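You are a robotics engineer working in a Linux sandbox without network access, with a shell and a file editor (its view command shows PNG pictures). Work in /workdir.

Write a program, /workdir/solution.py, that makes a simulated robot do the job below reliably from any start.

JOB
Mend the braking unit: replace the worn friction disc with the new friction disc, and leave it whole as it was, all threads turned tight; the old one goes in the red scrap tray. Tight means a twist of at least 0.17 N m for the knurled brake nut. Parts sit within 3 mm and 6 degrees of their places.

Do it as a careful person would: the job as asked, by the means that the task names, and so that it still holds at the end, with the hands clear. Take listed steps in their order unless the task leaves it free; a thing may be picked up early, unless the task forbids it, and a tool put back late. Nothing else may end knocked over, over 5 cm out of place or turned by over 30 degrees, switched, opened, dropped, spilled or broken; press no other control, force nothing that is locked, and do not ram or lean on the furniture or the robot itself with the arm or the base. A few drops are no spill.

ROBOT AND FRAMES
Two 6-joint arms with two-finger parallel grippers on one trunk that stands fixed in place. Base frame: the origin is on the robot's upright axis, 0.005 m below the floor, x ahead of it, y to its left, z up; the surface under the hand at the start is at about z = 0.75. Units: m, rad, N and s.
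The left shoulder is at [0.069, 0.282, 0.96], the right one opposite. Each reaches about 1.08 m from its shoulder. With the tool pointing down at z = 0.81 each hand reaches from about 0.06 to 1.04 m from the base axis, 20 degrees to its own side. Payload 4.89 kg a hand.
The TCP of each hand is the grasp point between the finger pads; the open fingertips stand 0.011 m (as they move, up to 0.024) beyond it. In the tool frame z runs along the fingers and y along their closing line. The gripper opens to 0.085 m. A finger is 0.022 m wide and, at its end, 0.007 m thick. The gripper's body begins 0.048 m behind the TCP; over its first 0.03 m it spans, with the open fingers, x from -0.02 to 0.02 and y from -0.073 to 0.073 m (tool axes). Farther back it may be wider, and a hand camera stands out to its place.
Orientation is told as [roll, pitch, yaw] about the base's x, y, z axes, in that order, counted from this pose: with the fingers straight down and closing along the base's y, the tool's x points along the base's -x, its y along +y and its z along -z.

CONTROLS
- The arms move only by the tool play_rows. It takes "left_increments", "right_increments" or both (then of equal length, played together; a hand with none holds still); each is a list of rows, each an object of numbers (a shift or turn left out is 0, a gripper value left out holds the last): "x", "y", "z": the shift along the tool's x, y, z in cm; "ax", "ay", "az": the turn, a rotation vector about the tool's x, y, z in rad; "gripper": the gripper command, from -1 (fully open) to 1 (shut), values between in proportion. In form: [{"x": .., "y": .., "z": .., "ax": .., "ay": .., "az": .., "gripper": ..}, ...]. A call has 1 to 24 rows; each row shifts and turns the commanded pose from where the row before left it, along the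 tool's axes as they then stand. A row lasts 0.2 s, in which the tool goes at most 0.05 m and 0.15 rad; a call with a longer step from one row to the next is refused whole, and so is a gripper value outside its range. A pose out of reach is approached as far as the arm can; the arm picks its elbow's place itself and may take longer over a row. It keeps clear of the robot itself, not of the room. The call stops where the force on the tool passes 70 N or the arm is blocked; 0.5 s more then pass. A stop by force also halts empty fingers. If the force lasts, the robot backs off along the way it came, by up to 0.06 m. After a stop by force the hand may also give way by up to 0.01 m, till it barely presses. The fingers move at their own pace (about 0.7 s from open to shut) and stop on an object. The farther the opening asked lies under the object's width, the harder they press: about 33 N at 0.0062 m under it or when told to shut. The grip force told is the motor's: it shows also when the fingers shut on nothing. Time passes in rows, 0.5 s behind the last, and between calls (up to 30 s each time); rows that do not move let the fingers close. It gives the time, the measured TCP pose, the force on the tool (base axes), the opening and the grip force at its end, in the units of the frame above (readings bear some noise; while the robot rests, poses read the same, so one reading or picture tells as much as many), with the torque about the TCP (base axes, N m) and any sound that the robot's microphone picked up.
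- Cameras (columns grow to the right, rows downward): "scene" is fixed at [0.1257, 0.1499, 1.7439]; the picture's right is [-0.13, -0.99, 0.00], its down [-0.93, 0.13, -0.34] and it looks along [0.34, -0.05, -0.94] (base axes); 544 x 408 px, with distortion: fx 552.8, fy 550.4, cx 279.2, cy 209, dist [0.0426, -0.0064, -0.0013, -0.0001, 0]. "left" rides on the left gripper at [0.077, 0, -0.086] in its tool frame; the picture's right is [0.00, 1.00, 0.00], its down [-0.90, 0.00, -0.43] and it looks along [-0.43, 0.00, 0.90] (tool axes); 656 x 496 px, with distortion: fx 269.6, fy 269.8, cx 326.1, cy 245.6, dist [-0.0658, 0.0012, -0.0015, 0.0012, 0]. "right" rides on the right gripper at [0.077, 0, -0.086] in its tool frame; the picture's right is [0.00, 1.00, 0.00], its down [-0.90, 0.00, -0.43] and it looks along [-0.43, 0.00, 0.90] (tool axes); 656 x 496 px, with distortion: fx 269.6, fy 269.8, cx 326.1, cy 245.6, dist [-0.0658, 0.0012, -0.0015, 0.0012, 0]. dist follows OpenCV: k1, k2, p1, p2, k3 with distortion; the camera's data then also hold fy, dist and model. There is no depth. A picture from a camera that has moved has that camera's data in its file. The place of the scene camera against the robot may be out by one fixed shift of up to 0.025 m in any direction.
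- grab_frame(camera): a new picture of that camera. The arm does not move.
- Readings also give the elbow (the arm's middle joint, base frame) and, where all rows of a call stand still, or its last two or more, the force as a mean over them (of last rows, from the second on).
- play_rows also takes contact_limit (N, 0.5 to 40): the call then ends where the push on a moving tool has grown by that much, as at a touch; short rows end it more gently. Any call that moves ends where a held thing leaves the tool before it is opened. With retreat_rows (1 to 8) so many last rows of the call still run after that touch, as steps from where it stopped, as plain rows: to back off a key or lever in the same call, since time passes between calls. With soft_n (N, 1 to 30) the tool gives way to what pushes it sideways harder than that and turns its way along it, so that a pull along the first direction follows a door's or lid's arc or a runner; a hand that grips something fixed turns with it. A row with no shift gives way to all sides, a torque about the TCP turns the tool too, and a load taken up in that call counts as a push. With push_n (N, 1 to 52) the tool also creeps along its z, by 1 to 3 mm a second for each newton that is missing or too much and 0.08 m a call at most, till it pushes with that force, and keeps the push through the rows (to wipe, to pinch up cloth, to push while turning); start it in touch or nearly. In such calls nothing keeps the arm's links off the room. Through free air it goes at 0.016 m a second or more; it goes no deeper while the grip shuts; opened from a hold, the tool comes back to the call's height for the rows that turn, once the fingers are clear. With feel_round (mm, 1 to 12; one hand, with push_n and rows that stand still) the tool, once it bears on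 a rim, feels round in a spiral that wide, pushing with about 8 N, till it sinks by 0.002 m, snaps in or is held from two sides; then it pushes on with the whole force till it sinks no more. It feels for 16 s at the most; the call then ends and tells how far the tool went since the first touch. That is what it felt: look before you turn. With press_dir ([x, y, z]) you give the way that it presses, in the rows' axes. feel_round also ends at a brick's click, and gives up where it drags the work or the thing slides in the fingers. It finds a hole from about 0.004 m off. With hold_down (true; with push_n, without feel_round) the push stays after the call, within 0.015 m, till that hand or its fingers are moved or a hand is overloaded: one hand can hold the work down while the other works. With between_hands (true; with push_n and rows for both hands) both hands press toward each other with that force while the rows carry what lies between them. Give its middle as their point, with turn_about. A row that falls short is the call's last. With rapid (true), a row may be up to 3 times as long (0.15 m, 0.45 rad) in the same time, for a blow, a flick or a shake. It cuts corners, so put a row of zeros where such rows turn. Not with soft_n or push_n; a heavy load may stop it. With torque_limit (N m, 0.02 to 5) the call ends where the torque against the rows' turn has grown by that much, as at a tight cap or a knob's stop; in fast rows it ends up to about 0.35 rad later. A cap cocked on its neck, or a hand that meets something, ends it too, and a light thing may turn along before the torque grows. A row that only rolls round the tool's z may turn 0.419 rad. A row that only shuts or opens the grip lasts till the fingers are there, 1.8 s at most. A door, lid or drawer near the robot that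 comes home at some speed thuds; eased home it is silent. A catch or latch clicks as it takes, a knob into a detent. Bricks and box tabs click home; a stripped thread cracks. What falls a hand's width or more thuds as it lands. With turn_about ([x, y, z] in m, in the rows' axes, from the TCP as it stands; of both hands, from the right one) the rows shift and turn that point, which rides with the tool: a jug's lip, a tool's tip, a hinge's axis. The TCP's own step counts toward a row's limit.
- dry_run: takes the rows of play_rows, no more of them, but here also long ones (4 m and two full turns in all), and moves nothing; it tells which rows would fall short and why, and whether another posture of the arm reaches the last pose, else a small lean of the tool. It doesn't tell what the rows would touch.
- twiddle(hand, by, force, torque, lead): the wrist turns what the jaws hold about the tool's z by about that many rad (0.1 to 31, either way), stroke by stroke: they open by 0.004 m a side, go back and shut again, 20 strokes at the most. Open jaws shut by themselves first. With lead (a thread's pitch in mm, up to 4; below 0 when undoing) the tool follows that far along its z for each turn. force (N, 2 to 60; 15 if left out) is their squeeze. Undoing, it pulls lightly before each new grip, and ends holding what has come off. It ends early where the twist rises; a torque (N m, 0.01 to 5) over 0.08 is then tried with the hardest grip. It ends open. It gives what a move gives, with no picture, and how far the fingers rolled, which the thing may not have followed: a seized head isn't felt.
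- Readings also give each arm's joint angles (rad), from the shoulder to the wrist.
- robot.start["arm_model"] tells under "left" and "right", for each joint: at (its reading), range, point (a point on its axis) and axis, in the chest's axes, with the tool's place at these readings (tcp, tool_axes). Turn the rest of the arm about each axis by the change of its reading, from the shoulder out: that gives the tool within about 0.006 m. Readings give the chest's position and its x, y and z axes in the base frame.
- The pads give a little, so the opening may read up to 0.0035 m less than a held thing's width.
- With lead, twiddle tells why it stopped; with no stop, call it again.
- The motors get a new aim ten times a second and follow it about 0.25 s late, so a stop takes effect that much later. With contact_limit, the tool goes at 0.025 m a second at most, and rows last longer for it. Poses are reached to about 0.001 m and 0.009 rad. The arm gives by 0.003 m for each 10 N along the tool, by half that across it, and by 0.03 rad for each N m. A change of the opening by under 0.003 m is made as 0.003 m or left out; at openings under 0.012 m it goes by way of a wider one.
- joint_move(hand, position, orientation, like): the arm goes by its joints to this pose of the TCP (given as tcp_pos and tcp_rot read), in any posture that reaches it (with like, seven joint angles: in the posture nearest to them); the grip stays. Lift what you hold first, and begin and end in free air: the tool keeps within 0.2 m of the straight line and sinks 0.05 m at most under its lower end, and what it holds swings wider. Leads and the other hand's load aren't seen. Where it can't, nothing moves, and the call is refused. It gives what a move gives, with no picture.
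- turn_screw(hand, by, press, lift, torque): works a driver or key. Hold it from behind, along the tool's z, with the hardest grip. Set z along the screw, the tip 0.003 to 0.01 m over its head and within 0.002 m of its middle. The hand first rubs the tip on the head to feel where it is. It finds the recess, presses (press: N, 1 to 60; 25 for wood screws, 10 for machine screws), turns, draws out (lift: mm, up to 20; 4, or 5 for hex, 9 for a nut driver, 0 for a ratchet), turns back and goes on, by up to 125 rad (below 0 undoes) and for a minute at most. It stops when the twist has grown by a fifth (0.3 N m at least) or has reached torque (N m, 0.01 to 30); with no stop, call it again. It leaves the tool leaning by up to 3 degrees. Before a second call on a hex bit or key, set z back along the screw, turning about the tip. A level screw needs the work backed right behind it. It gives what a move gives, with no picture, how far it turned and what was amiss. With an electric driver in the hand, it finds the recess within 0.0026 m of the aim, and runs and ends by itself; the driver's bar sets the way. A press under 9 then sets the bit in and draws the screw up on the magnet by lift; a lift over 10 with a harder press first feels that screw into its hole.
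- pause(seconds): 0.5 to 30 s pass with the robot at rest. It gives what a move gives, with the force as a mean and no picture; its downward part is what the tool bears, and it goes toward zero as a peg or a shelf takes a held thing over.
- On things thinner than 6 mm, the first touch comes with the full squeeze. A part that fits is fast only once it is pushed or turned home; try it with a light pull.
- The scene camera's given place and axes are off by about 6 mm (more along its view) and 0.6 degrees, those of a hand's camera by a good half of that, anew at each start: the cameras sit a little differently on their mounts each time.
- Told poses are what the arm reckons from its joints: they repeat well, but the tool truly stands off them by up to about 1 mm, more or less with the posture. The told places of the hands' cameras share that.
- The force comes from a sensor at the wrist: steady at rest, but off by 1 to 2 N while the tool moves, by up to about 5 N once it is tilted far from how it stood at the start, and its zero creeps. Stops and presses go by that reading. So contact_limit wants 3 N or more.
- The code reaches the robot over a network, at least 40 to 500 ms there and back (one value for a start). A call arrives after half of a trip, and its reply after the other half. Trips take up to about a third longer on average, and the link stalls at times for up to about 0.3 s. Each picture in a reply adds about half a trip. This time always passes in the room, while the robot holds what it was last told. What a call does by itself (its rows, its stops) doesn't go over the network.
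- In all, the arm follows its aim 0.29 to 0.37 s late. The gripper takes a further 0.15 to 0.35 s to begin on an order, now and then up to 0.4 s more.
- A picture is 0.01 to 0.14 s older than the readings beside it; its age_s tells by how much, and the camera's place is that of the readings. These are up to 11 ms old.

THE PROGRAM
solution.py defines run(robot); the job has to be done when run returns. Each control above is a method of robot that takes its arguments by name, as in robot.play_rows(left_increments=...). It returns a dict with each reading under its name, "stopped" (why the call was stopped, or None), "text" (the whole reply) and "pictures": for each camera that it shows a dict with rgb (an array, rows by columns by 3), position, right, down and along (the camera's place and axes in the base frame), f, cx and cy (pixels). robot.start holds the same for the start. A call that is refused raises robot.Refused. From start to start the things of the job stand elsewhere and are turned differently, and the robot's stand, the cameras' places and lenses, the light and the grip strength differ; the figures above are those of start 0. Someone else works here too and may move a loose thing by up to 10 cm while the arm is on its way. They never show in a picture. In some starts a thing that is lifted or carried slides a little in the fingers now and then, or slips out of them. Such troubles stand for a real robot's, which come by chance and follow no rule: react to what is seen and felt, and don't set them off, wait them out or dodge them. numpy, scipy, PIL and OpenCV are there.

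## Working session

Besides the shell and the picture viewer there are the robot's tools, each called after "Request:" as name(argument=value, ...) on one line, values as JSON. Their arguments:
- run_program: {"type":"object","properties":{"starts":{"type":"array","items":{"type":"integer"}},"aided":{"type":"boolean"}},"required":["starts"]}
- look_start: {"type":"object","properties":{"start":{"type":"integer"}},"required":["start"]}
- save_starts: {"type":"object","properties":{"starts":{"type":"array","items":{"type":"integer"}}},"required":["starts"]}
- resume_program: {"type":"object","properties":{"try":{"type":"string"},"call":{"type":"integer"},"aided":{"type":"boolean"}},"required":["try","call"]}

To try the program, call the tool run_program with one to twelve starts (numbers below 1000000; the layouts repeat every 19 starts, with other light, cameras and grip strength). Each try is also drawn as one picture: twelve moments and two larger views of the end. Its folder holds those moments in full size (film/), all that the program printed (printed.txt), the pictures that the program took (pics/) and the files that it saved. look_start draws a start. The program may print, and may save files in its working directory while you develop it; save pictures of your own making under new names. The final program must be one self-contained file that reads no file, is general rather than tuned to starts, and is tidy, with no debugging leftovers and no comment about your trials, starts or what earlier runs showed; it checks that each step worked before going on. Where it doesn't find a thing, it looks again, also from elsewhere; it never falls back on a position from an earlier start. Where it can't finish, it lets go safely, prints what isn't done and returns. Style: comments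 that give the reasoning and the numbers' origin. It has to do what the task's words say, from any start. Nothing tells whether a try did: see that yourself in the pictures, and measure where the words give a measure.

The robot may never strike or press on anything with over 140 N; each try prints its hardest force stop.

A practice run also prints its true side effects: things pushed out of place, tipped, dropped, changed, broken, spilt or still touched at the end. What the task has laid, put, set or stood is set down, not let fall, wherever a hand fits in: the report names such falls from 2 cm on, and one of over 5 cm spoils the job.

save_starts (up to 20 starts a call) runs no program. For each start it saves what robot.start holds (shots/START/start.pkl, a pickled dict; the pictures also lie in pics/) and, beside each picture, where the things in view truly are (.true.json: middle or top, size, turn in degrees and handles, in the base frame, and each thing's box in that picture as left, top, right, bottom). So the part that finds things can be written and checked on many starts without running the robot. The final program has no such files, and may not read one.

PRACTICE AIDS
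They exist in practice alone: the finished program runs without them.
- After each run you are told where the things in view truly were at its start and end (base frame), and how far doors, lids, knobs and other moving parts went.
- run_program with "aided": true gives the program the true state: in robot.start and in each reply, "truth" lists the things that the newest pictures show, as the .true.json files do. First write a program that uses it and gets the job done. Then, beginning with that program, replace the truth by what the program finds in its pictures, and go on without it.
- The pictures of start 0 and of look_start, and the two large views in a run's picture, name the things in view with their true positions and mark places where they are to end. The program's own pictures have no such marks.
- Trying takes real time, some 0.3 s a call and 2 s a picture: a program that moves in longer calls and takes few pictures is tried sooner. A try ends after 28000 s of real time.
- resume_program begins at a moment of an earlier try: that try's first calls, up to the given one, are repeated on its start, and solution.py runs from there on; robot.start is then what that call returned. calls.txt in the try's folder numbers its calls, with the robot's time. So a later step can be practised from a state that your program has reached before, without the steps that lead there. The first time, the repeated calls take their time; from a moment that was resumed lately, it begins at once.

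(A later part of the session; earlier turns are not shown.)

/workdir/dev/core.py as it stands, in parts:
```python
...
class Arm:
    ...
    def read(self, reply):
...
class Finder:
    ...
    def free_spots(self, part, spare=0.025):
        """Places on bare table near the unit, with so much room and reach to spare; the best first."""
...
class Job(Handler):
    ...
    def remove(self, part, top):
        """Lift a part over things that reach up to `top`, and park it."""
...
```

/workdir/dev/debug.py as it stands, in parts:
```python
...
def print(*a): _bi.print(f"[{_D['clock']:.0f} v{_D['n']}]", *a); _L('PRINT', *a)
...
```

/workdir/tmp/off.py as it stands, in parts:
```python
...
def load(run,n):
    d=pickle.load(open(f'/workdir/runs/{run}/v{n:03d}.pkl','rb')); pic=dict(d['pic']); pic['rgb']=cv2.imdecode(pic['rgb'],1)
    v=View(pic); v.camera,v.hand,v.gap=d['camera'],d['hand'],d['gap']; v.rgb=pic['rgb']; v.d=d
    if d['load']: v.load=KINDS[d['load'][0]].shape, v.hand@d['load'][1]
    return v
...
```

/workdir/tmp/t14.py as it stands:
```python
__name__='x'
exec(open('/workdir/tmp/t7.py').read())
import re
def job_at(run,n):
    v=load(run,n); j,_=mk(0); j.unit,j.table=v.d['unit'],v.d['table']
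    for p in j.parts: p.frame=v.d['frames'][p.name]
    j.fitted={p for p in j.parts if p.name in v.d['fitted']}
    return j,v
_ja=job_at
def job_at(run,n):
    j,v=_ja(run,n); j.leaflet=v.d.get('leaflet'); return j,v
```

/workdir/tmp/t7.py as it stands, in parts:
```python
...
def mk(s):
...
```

View /workdir/tmp/a.png

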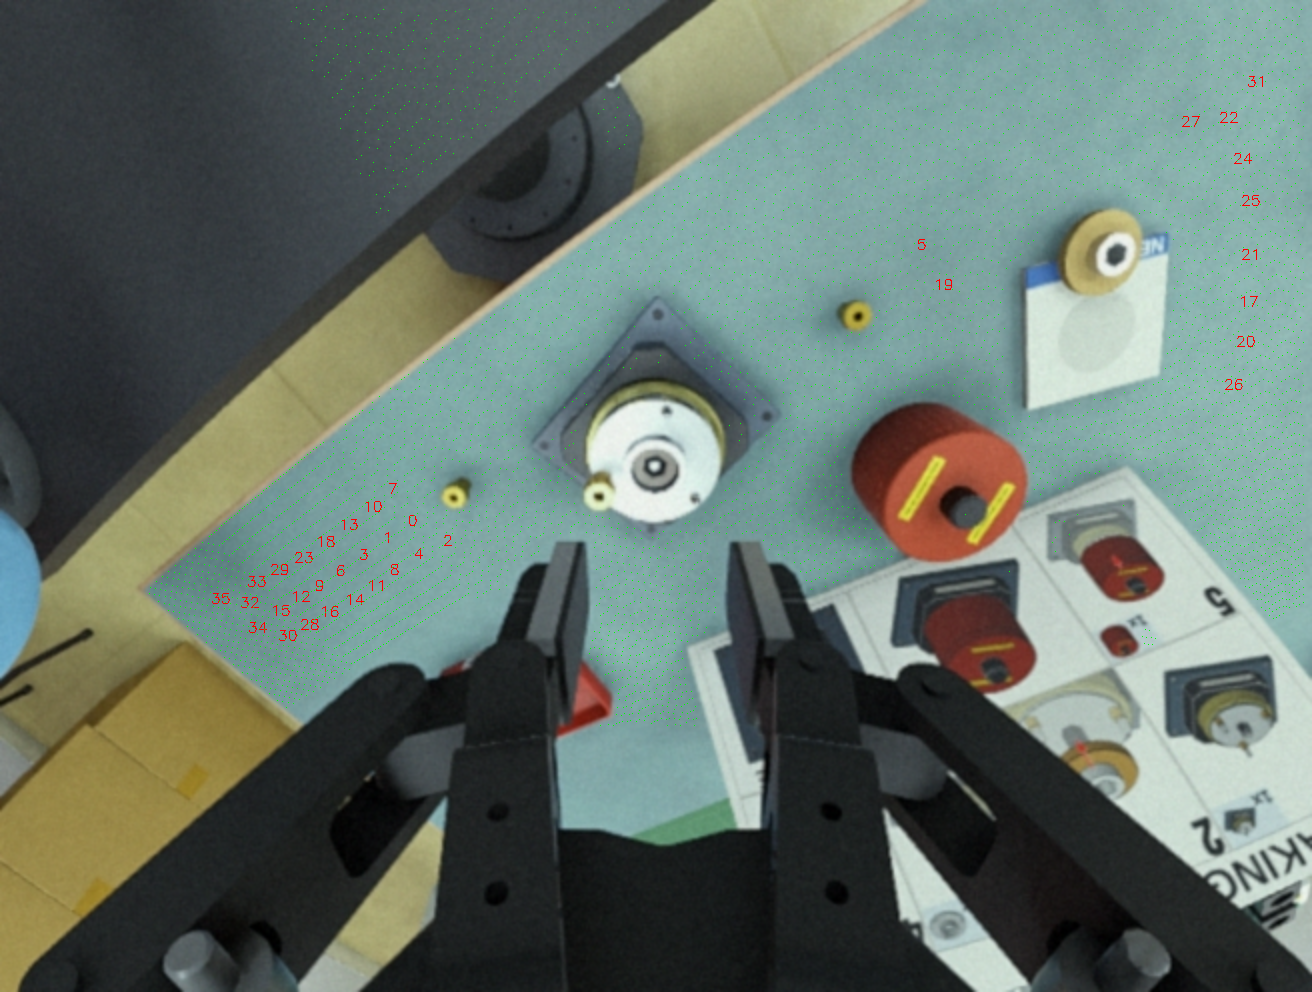

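```bash
cd /workdir && grep -H "out of reach" runs/02*/log.txt runs/01[7-9]*/log.txt | cut -c1-330 | awk -F: '{c[$1]++; if (c[$1]<=3) print}' | head -40; python3 - <<'E'
__name__='x'
exec(open('/workdir/tmp/t7.py').read())
for s in range(19):
    j,T=mk(s); print(s, 'base',j.arm.base,j.idle_arm.base,'unit',j.unit[:2,3],'tray',T.get('red scrap tray',{}).get('centre'),'new',T['new friction disc']['centre'])
E
cat dev/drops.py; cat tmp/sub.py; cat tmp/chk.py
```

```text
runs/020_start58/log.txt:[961]    . play_rows {'left_increments': 10} [0.254, 0.4564, 1.0724] [-0.002, -0.005, 0.832] F [0.5, 1.5, -1.2] Tz -0.03 gap 0.0704 0.0 q6 -0.103 ["left hand out of reach, approached as far as the arm can: row 2 (row 2: the arm would meet the robot's body; short by 0.015 m and 0.052 rad)"]
runs/020_start58/log.txt:[1030]    . play_rows {'left_increments': 10} [0.2539, 0.4577, 1.0737] [-0.004, -0.001, 0.841] F [0.3, 0.8, -0.8] Tz 0.01 gap 0.072 0.0 q6 -0.103 ["left hand out of reach, approached as far as the arm can: row 2 (row 2: the arm would meet the robot's body; short by 0.016 m and 0.052 rad)"]
runs/020_start58/log.txt:[1112]    . play_rows {'left_increments': 10} [0.2539, 0.4582, 1.074] [0.003, -0.002, 0.836] F [0.0, 0.2, -1.0] Tz 0.03 gap 0.0704 0.0 q6 -0.099 ["left hand out of reach, approached as far as the arm can: row 2 (row 2: the arm would meet the robot's body; short by 0.016 m and 0.052 rad)"]
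runs/020_start61/log.txt:[1483]    . play_rows {'left_increments': 9, 'contact_limit': 8} [0.3535, -0.0335, 0.7932] [-0.002, 0.922, 2.681] F [0.2, 1.5, -2.5] Tz -0.3 gap 0.0341 0.1 q6 -2.864 ["left hand out of reach, approached as far as the arm can: row 3 (row 3: the arm would meet the robot's body; short by 0.007 m and 0.0 rad
runs/020_start61/log.txt:[1551]    . play_rows {'left_increments': 9, 'contact_limit': 8} [0.353, -0.0337, 0.792] [0.007, 0.916, 2.675] F [0.6, 1.4, -2.6] Tz -0.33 gap 0.0341 0.0 q6 -2.871 ["left hand out of reach, approached as far as the arm can: row 3 (row 3: the arm would meet the robot's body; short by 0.006 m and 0.0 rad)"
runs/020_start61/log.txt:[1620]    . play_rows {'left_increments': 9, 'contact_limit': 8} [0.3541, -0.0348, 0.792] [0.011, 0.911, 2.691] F [-0.1, 2.1, -2.4] Tz -0.35 gap 0.0341 0.0 q6 -2.855 ["left hand out of reach, approached as far as the arm can: row 3 (row 3: the arm would meet the robot's body; short by 0.005 m and 0.0 rad
runs/020_start67/log.txt:[1655]    . play_rows {'left_increments': 9, 'contact_limit': 8} [0.375, 0.1427, 0.7818] [-0.005, 0.879, 3.033] F [-5.4, -2.4, 1.6] Tz 0.25 gap 0.0346 0.1 q6 -2.794 ["left hand out of reach, approached as far as the arm can: row 5 (row 5: the arm would meet the robot's body; short by 0.005 m and 0.0 rad)
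runs/020_start67/log.txt:[1724]    . play_rows {'left_increments': 9, 'contact_limit': 8} [0.3605, 0.1447, 0.7898] [-0.01, 0.911, 3.023] F [-5.3, -2.5, 1.3] Tz 0.28 gap 0.0338 0.1 q6 -2.787 ["left hand out of reach, approached as far as the arm can: row 3 (row 3: the arm would meet the robot's body; short by 0.007 m and 0.0 rad)
runs/020_start73/log.txt:[648]    . play_rows {'left_increments': 5, 'contact_limit': 8} [0.4921, 0.3704, 0.7962] [0.202, -0.84, -0.115] F [0.2, -1.2, 0.5] Tz 0.17 gap 0.0447 0.0 q6 -0.232 ["left hand out of reach, approached as far as the arm can: row 2 (row 2: the arm would meet the robot's body; short by 0.004 m and 0.0 rad)"
runs/020_start73/log.txt:[732]    . play_rows {'left_increments': 8, 'contact_limit': 8} [0.4976, 0.3351, 0.8075] [-0.211, 0.864, 2.777] F [0.2, -1.4, 0.6] Tz 0.2 gap 0.0447 0.1 q6 2.726 ["left hand out of reach, approached as far as the arm can: row 1 (row 1: the arm would meet the robot's body; short by 0.007 m and 0.0 rad)"]
runs/020_start73/log.txt:[818]    . play_rows {'left_increments': 8, 'contact_limit': 8} [0.498, 0.3358, 0.807] [-0.218, 0.864, 2.773] F [-0.3, -1.4, -0.1] Tz 0.19 gap 0.0447 0.0 q6 2.724 ["left hand out of reach, approached as far as the arm can: row 1 (row 1: the arm would meet the robot's body; short by 0.007 m and 0.0 rad)"]
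runs/020_start74/log.txt:[87]    . play_rows {'left_increments': 19} [0.2012, -0.2056, 1.0678] [0.0, 0.004, -1.16] F [-0.6, 0.5, 0.4] Tz 0.02 gap 0.071 0.1 q6 -0.023 ['left hand out of reach, approached as far as the arm can: row 16 (row 16: the arm would meet the other arm; short by 0.005 m and 0.0 rad)']
runs/023_start77/log.txt:[2589]    . play_rows {'left_increments': 23} [0.3955, 0.3656, 0.9022] [0.581, -0.033, -1.063] F [0.2, 0.3, -1.3] Tz -0.01 gap 0.0192 33.9 q6 -1.208 ["left hand out of reach, approached as far as the arm can: row 11 (row 11: the arm would meet the robot's body; short by 0.011 m and 0.035 rad)"]
runs/025_start134/log.txt:[1233]    . play_rows {'left_increments': 6, 'contact_limit': 8} [0.2951, 0.0994, 0.787] [0.003, -0.717, -0.367] F [-1.3, -0.8, -0.5] Tz 0.17 gap 0.0273 0.1 q6 0.298 ["left hand out of reach, approached as far as the arm can: row 4 (row 4: the arm would meet the robot's body; short by 0.007 m and 0.0 ra
runs/025_start134/log.txt:[1280]    . play_rows {'left_increments': 7, 'contact_limit': 8} [0.2886, 0.1011, 0.7906] [0.002, -0.722, -0.297] F [-1.1, -0.3, -1.3] Tz 0.1 gap 0.0273 0.1 q6 0.398 ["left hand out of reach, approached as far as the arm can: row 3 (row 3: the arm would meet the robot's body; short by 0.007 m and 0.0 ra
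runs/025_start134/log.txt:[1337]    . play_rows {'left_increments': 23} [0.3295, 0.2016, 0.8997] [0.311, -0.476, -0.777] F [-0.5, -0.4, -1.7] Tz 0.05 gap 0.0141 35.9 q6 -0.368 ["left hand out of reach, approached as far as the arm can: row 5 (row 5: the arm would meet the robot's body; short by 0.021 m and 0.07 rad)"]
runs/019_start61/log.txt:[869]    . play_rows {'left_increments': 17, 'contact_limit': 4} [0.3072, -0.3941, 0.7989] [0.005, -0.002, -1.121] F [-0.7, -0.2, -0.7] Tz 0.02 gap 0.0273 33.9 q6 -0.002 ['left hand out of reach, approached as far as the arm can: row 3 (row 3: the arm would meet the other arm; short by 0.006 m and 0.0 ra
runs/019_start61/log.txt:[954]    . play_rows {'left_increments': 17, 'contact_limit': 4} [0.3066, -0.394, 0.7982] [-0.002, -0.001, -1.119] F [-1.1, 0.7, -0.8] Tz 0.02 gap 0.0273 34.1 q6 0.0 ['left hand out of reach, approached as far as the arm can: row 3 (row 3: the arm would meet the other arm; short by 0.006 m and 0.0 rad)']
runs/019_start61/log.txt:[1040]    . play_rows {'left_increments': 17, 'contact_limit': 4} [0.3073, -0.3936, 0.7986] [0.002, 0.002, -1.12] F [-0.3, 0.3, -0.2] Tz 0.02 gap 0.0273 33.9 q6 -0.003 ['left hand out of reach, approached as far as the arm can: row 3 (row 3: the arm would meet the other arm; short by 0.005 m and 0.0 rad)
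runs/019_start64/log.txt:[718]    . play_rows {'left_increments': 7} [0.1916, -0.196, 1.0686] [0.0, 0.003, -0.822] F [0.1, -0.2, 0.4] Tz 0.0 gap 0.07 0.1 q6 0.323 ['left hand out of reach, approached as far as the arm can: row 1 (row 1: the arm would meet the other arm; short by 0.023 m and 0.07 rad)']
runs/019_start64/log.txt:[721]    . play_rows {'left_increments': 6} [0.1938, -0.2, 1.0707] [0.0, 0.004, -0.837] F [-0.3, -0.5, -0.2] Tz 0.01 gap 0.07 0.0 q6 0.307 ['left hand out of reach, approached as far as the arm can: row 1 (row 1: the arm would meet the other arm; short by 0.01 m and 0.035 rad)']
runs/019_start64/log.txt:[735]    . play_rows {'left_increments': 11} [0.1938, -0.1998, 1.0708] [0.0, 0.002, -0.837] F [-0.6, -0.5, 0.0] Tz 0.01 gap 0.07 0.1 q6 0.307 ['left hand out of reach, approached as far as the arm can: row 1 (row 1: the arm would meet the other arm; short by 0.007 m and 0.035 rad)']
0 base [0.0601 0.42   0.9601] [ 0.0601 -0.42    0.9601] unit [0.454 0.14 ] tray [0.586, -0.145, 0.763] new [0.424, 0.449, 0.767]
1 base [0.06   0.4201 0.9601] [ 0.06   -0.4199  0.9601] unit [0.401 0.357] tray [0.565, -0.04, 0.755] new [0.441, 0.567, 0.761]
2 base [0.06 0.42 0.96] [ 0.06 -0.42  0.96] unit [0.666 0.091] tray [0.602, -0.14, 0.767] new [0.863, 0.327, 0.772]
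3 base [0.0598 0.42   0.96  ] [ 0.0598 -0.42    0.96  ] unit [0.732 0.141] tray [0.617, -0.187, 0.754] new [0.829, 0.314, 0.759]
4 base [0.0599 0.42   0.9599] [ 0.0599 -0.42    0.9599] unit [0.441 0.107] tray [0.541, -0.203, 0.763] new [0.568, 0.371, 0.767]
5 base [0.0599 0.4201 0.9599] [ 0.0599 -0.4199  0.9599] unit [0.47 0.04] tray [0.537, -0.295, 0.755] new [0.582, 0.281, 0.76]
6 base [0.0599 0.4199 0.9599] [ 0.0599 -0.4201  0.9599] unit [0.735 0.148] tray [0.635, -0.174, 0.754] new [0.732, 0.4, 0.751]
7 base [0.0599 0.4198 0.9602] [ 0.0599 -0.4202  0.9602] unit [0.47 0.11] tray [0.532, -0.15, 0.762] new [0.53, 0.404, 0.767]
8 base [0.0599 0.4201 0.9599] [ 0.0599 -0.4199  0.9599] unit [0.898 0.172] tray [0.737, -0.184, 0.759] new [1.108, 0.232, 0.765]
9 base [0.06   0.4202 0.96  ] [ 0.06   -0.4198  0.96  ] unit [0.719 0.079] tray None new [0.75, 0.492, 0.769]
10 base [0.0602 0.42   0.9599] [ 0.0602 -0.42    0.9599] unit [0.399 0.305] tray [0.568, -0.11, 0.761] new [0.512, 0.495, 0.766]
11 base [0.06   0.42   0.9602] [ 0.06   -0.42    0.9602] unit [0.673 0.13 ] tray [0.794, -0.17, 0.748] new [0.788, 0.408, 0.753]
12 base [0.06 0.42 0.96] [ 0.06 -0.42  0.96] unit [0.833 0.14 ] tray None new [0.932, 0.484, 0.758]
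13 base [0.0599 0.4201 0.9601] [ 0.0599 -0.4199  0.9601] unit [0.671 0.086] tray [0.631, -0.134, 0.75] new [0.97, 0.362, 0.755]
14 base [0.06   0.4202 0.96  ] [ 0.06   -0.4198  0.96  ] unit [0.633 0.184] tray [0.719, -0.223, 0.766] new [0.628, 0.355, 0.772]
15 base [0.06   0.4199 0.96  ] [ 0.06   -0.4201  0.96  ] unit [0.643 0.119] tray [0.674, -0.156, 0.754] new [0.845, 0.34, 0.759]
16 base [0.06   0.4201 0.9601] [ 0.06   -0.4199  0.9601] unit [0.493 0.166] tray [0.59, -0.19, 0.76] new [0.751, 0.409, 0.764]
17 base [0.0599 0.42   0.96  ] [ 0.0599 -0.42    0.96  ] unit [0.374 0.056] tray [0.534, -0.205, 0.766] new [0.436, 0.394, 0.772]
18 base [0.0601 0.4201 0.9599] [ 0.0601 -0.4199  0.9599] unit [0.885 0.162] tray [0.615, -0.197, 0.758] new [1.066, 0.261, 0.764]

# ======== practice harness: lets go of parts on the way, to exercise the recovery
_H = dict(rng=None, key=None, left=None, done=set())
_P = {'the cover': 0.0, 'the pressure plate': 0.5, 'the worn disc': 0.6, 'the new disc': 0.6, 'nut': 0.25}
_NEAR = {('the cover', True): 2, ('the pressure plate', True): 1, ('the pressure plate', False): 1, ('the worn disc', False): 1, ('the new disc', True): 1}
_RANGE = {'the cover': (0.02, 0.11), 'the pressure plate': (0.02, 0.1), 'the worn disc': (0.01, 0.09), 'the new disc': (0.01, 0.09)}
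def _true(kind):
    return [(np.round(t['centre'], 3).tolist(), t['tilt']) for t in _D['last'].get('truth') or [] if t['name'] == _NAMES[id(kind)] and 'centre' in t]
def _hook(raw, k):
    j = _D['job']; part = j and j.arm.load; rows = k.get('left_increments')
    if _H['rng'] is None and j: _H['rng'] = np.random.default_rng(int(np.asarray(j.robot.start['pictures']['scene']['rgb']).sum()) + _SEED)
    if not part or not rows or len(k) > 1: return raw(**k)
    key = part.name, j.worn.handled and part is not j.worn
    _H.setdefault('n', {})
    if _H['n'].get(key, 0) < _NEAR.get(key, 0) and tilt_of(j.arm.grip) < 0.3 and j.holds_squarely():
        h = j.arm.hand.copy(); want = _H['rng'].uniform(*_RANGE[part.name]); d0 = flat_distance(h, j.unit)
        for i, r in enumerate(rows):
            h = h @ pose(np.array([r.get(a, 0) for a in 'xyz']) / 100 * TO_TOOL, np.array([r.get(a, 0) for a in ('ax', 'ay', 'az')]) * TO_TOOL)
            if (flat_distance(h, j.unit) - want) * (d0 - want) < 0:
                _H['n'][key] = _H['n'].get(key, 0) + 1
                return _drop(raw, j, key, rows, i)
    if key in _NEAR: return raw(**k)
    if key not in _H['done']:
        _H['done'].add(key); _H['key'] = key
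        _H['left'] = _H['rng'].uniform(0, 0.32) if _H['rng'].random() < _P.get(part.name, _P['nut']) else None
    if _H['left'] is None or _H['key'] != key: return raw(**k)
    for i, r in enumerate(rows):
        _H['left'] -= np.linalg.norm([r.get(a, 0) for a in 'xyz']) / 100
        if _H['left'] < 0: break
    else: return raw(**k)
    _H['left'] = None
    return _drop(raw, j, key, rows, i)
def _drop(raw, j, key, rows, i):
    i = max(i - 1, 0)
    rows = [dict(r) for r in rows[:i + 4]]; rows[i].update(Arm.jaw_rows(j.arm.gap + 0.008)[0])
    raw(left_increments=rows); d = dict(raw(left_increments=Arm.jaw_rows(0) + [{'x': 0.0}] * 2))
    print('HARNESS drop', key, 'hand from unit', np.round(np.array(d['left_tcp_pos']) - j.unit[:3, 3], 3))
    d['stopped'] = 'the held thing left the tool'; d['text'] += '\nthe held thing left the tool'
    return d
_SEED = 0
_D['hook'] = _hook
def sub(path, old, new, count=1):
    path='/workdir/dev/'+path+'.py'
    s=open(path).read(); assert old in s, (path, old); open(path,'w').write(s.replace(old,new,count))
import sys,glob,pickle,re,cv2,numpy as np
B=sys.argv[1]; tiles=[]
for r in sorted(glob.glob(f'/workdir/runs/{B}_start*')):
    fs=sorted(glob.glob(r+'/film/*.png')); a,b=[cv2.imread(f) for f in (fs[0],fs[-1])]
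    ims=[a,b]
    try:
        n=[int(m[1]) for m in re.finditer(r"view v(\d+) \['install_nut', 'locate_unit'\]",open(r+'/log.txt').read())][-1]
        d=pickle.load(open(f'{r}/v{n:03d}.pkl','rb')); ims.append(cv2.imdecode(d['pic']['rgb'],1)[...,::-1][110:350,168:488])
    except FileNotFoundError: pass
    t=np.hstack([cv2.resize(i,(256,192),interpolation=cv2.INTER_AREA) for i in ims]); cv2.putText(t,r.split('start')[-1],(2,16),0,0.6,(0,255,255),2); tiles.append(t)
c=2 if tiles[0].shape[1]>600 else 3
while len(tiles)%c: tiles.append(tiles[0]*0)
cv2.imwrite('/workdir/tmp/m.png',np.vstack([np.hstack(tiles[i:i+c]) for i in range(0,len(tiles),c)]))
```

```bash
cd /workdir && cat > tmp/t53.py <<'E'
exec(open('/workdir/tmp/t14.py').read())
import os
seen=set()
for r in sorted(glob.glob('/workdir/runs/02[457]_start*'),key=lambda r:int(r.split('start')[-1])%19):
    s=int(r.split('start')[-1]); run=os.path.basename(r)
    if s%19 in seen or not os.path.exists(r+'/log.txt'): continue
    log=open(r+'/log.txt').read()
    lf=[int(m[1]) for m in re.finditer(r"view v(\d+) \[.*'find_leaflet'\]",log)]
    lr=[int(m[1]) for m in re.finditer(r"view v(\d+) \['remove(_nut)?', 'look_for_room'\]",log)]
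    if len(lr)!=5 or not lf: continue
    seen.add(s%19)
    out=[]
    for k,n in enumerate(lr):
        j,v=job_at(run,n); p=[j.cover,*j.nuts,j.plate][k]
        j.overviews=[v]; a=j.free_spots(p)
        j.overviews+=[load(run,lf[0]),load(run,lf[2])]; b=j.free_spots(p)
        out.append(f"{len(a):3d} {a[0][0]:.2f},{a[0][1]:5.2f} > {len(b):3d} {b[0][0]:.2f},{b[0][1]:5.2f}")
    print(f"{s%19:2d} u {j.unit[0,3]:.2f},{j.unit[1,3]:.2f} |",' | '.join(out))
E
cp tmp/final28.py dev/core.py; python3 tmp/t53.py
```

```text
 0 u 0.45,0.14 |  38 0.66, 0.47 >  44 0.41,-0.07 |  67 0.51, 0.30 >  74 0.51, 0.30 |  68 0.38, 0.29 >  69 0.56, 0.01 |  65 0.42,-0.02 >  64 0.56, 0.01 |  27 0.42,-0.12 >  29 0.56, 0.01
 2 u 0.67,0.09 |  31 0.72, 0.31 >  37 0.82, 0.19 |  59 0.51, 0.03 >  69 0.84, 0.21 |  55 0.45,-0.07 >  64 0.83, 0.21 |  47 0.50,-0.03 >  56 0.83, 0.21 |  14 0.42,-0.17 >  19 0.81, 0.18
 3 u 0.73,0.14 |  38 0.55, 0.01 >  46 0.55, 0.01 |  61 0.69,-0.02 >  75 0.69,-0.02 |  56 0.73, 0.33 >  71 0.72, 0.31 |  50 0.76, 0.39 >  61 0.68, 0.30 |  22 0.89, 0.48 >  24 0.94, 0.46
 4 u 0.44,0.11 |  55 0.61, 0.51 >  57 0.37,-0.10 |  92 0.35, 0.25 > 101 0.52,-0.04 |  86 0.67, 0.35 >  96 0.52,-0.04 |  78 0.35, 0.25 >  89 0.52,-0.04 |  33 0.80, 0.37 >  40 0.52,-0.04
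 5 u 0.47,0.04 |  42 0.39,-0.17 >  59 0.73, 0.22 |  86 0.58, 0.17 > 111 0.55,-0.11 |  91 0.45, 0.21 > 102 0.54,-0.11 |  80 0.45, 0.21 >  96 0.54,-0.11 |  26 0.78, 0.36 >  36 0.54,-0.11
 6 u 0.74,0.15 |  27 0.55, 0.02 >  35 0.55, 0.02 |  50 0.72,-0.03 >  59 0.91, 0.17 |  45 0.69, 0.31 >  54 0.91, 0.17 |  42 0.67,-0.03 >  52 0.91, 0.17 |  16 0.83, 0.49 >  21 0.91, 0.17
 7 u 0.47,0.11 |  41 0.39, 0.32 >  44 0.39, 0.32 |  80 0.54, 0.26 >  89 0.52, 0.27 |  74 0.56, 0.32 >  78 0.54, 0.32 |  77 0.37,-0.02 >  80 0.37,-0.02 |  28 0.36,-0.12 >  27 0.36,-0.12
 9 u 0.72,0.08 |  32 0.81, 0.28 >  31 0.81, 0.28 |  49 0.67, 0.24 >  50 0.67, 0.24 |  44 0.67, 0.30 >  45 0.72,-0.09 |  36 0.71,-0.09 >  37 0.72,-0.09 |   6 0.71,-0.18 >   6 0.71,-0.18
10 u 0.40,0.31 |  41 0.43, 0.09 > 104 0.69, 0.42 |  63 0.59, 0.32 > 141 0.55, 0.24 |  59 0.39, 0.52 > 136 0.55, 0.24 |  51 0.41, 0.62 > 126 0.55, 0.24 |  20 0.49, 0.61 >  75 0.55, 0.24
11 u 0.67,0.13 |  25 0.62,-0.08 >  41 0.83, 0.28 |  50 0.71, 0.29 >  69 0.81, 0.22 |  54 0.72, 0.29 >  63 0.81, 0.22 |  47 0.78, 0.30 >  60 0.81, 0.22 |  14 0.65, 0.36 >  20 0.81, 0.22
12 u 0.83,0.14 |  33 0.77, 0.35 >  36 0.77, 0.35 |  46 0.91, 0.29 >  50 0.90, 0.29 |  42 0.74, 0.00 >  44 0.78,-0.02 |  33 0.81,-0.04 >  34 0.82,-0.03 |  11 0.74,-0.14 >  11 0.74,-0.14
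13 u 0.67,0.09 |  49 0.74, 0.30 >  58 0.84, 0.22 |  75 0.52, 0.02 >  86 0.81, 0.18 |  72 0.48,-0.03 >  83 0.81, 0.18 |  65 0.55,-0.05 >  73 0.81, 0.18 |  22 0.61, 0.24 >  25 0.81, 0.18
14 u 0.63,0.18 |  70 0.62,-0.04 >  84 0.69,-0.03 | 112 0.78, 0.47 > 121 0.77, 0.42 |  97 0.75, 0.41 > 115 0.75, 0.41 |  98 0.50, 0.29 > 105 0.72, 0.04 |  42 0.50, 0.29 >  46 0.50, 0.29
15 u 0.64,0.12 |  41 0.52,-0.06 >  47 0.84, 0.20 |  55 0.70, 0.27 >  69 0.80, 0.18 |  53 0.76, 0.30 >  65 0.80, 0.18 |  49 0.76, 0.24 >  59 0.80, 0.18 |  18 0.75, 0.40 >  21 0.80, 0.15
16 u 0.49,0.17 |  47 0.44,-0.05 >  73 0.63,-0.01 |  75 0.52, 0.34 > 105 0.63, 0.08 |  70 0.66, 0.12 > 100 0.64, 0.24 |  69 0.60, 0.30 >  96 0.62, 0.06 |  35 0.53, 0.43 >  48 0.61, 0.04
17 u 0.37,0.06 |  20 0.52, 0.22 >  42 0.52, 0.22 |  46 0.38, 0.22 >  74 0.50,-0.05 |  44 0.34,-0.14 >  68 0.50,-0.05 |  34 0.34,-0.20 >  58 0.50,-0.05 |   9 0.34,-0.33 >  19 0.50,-0.05
```

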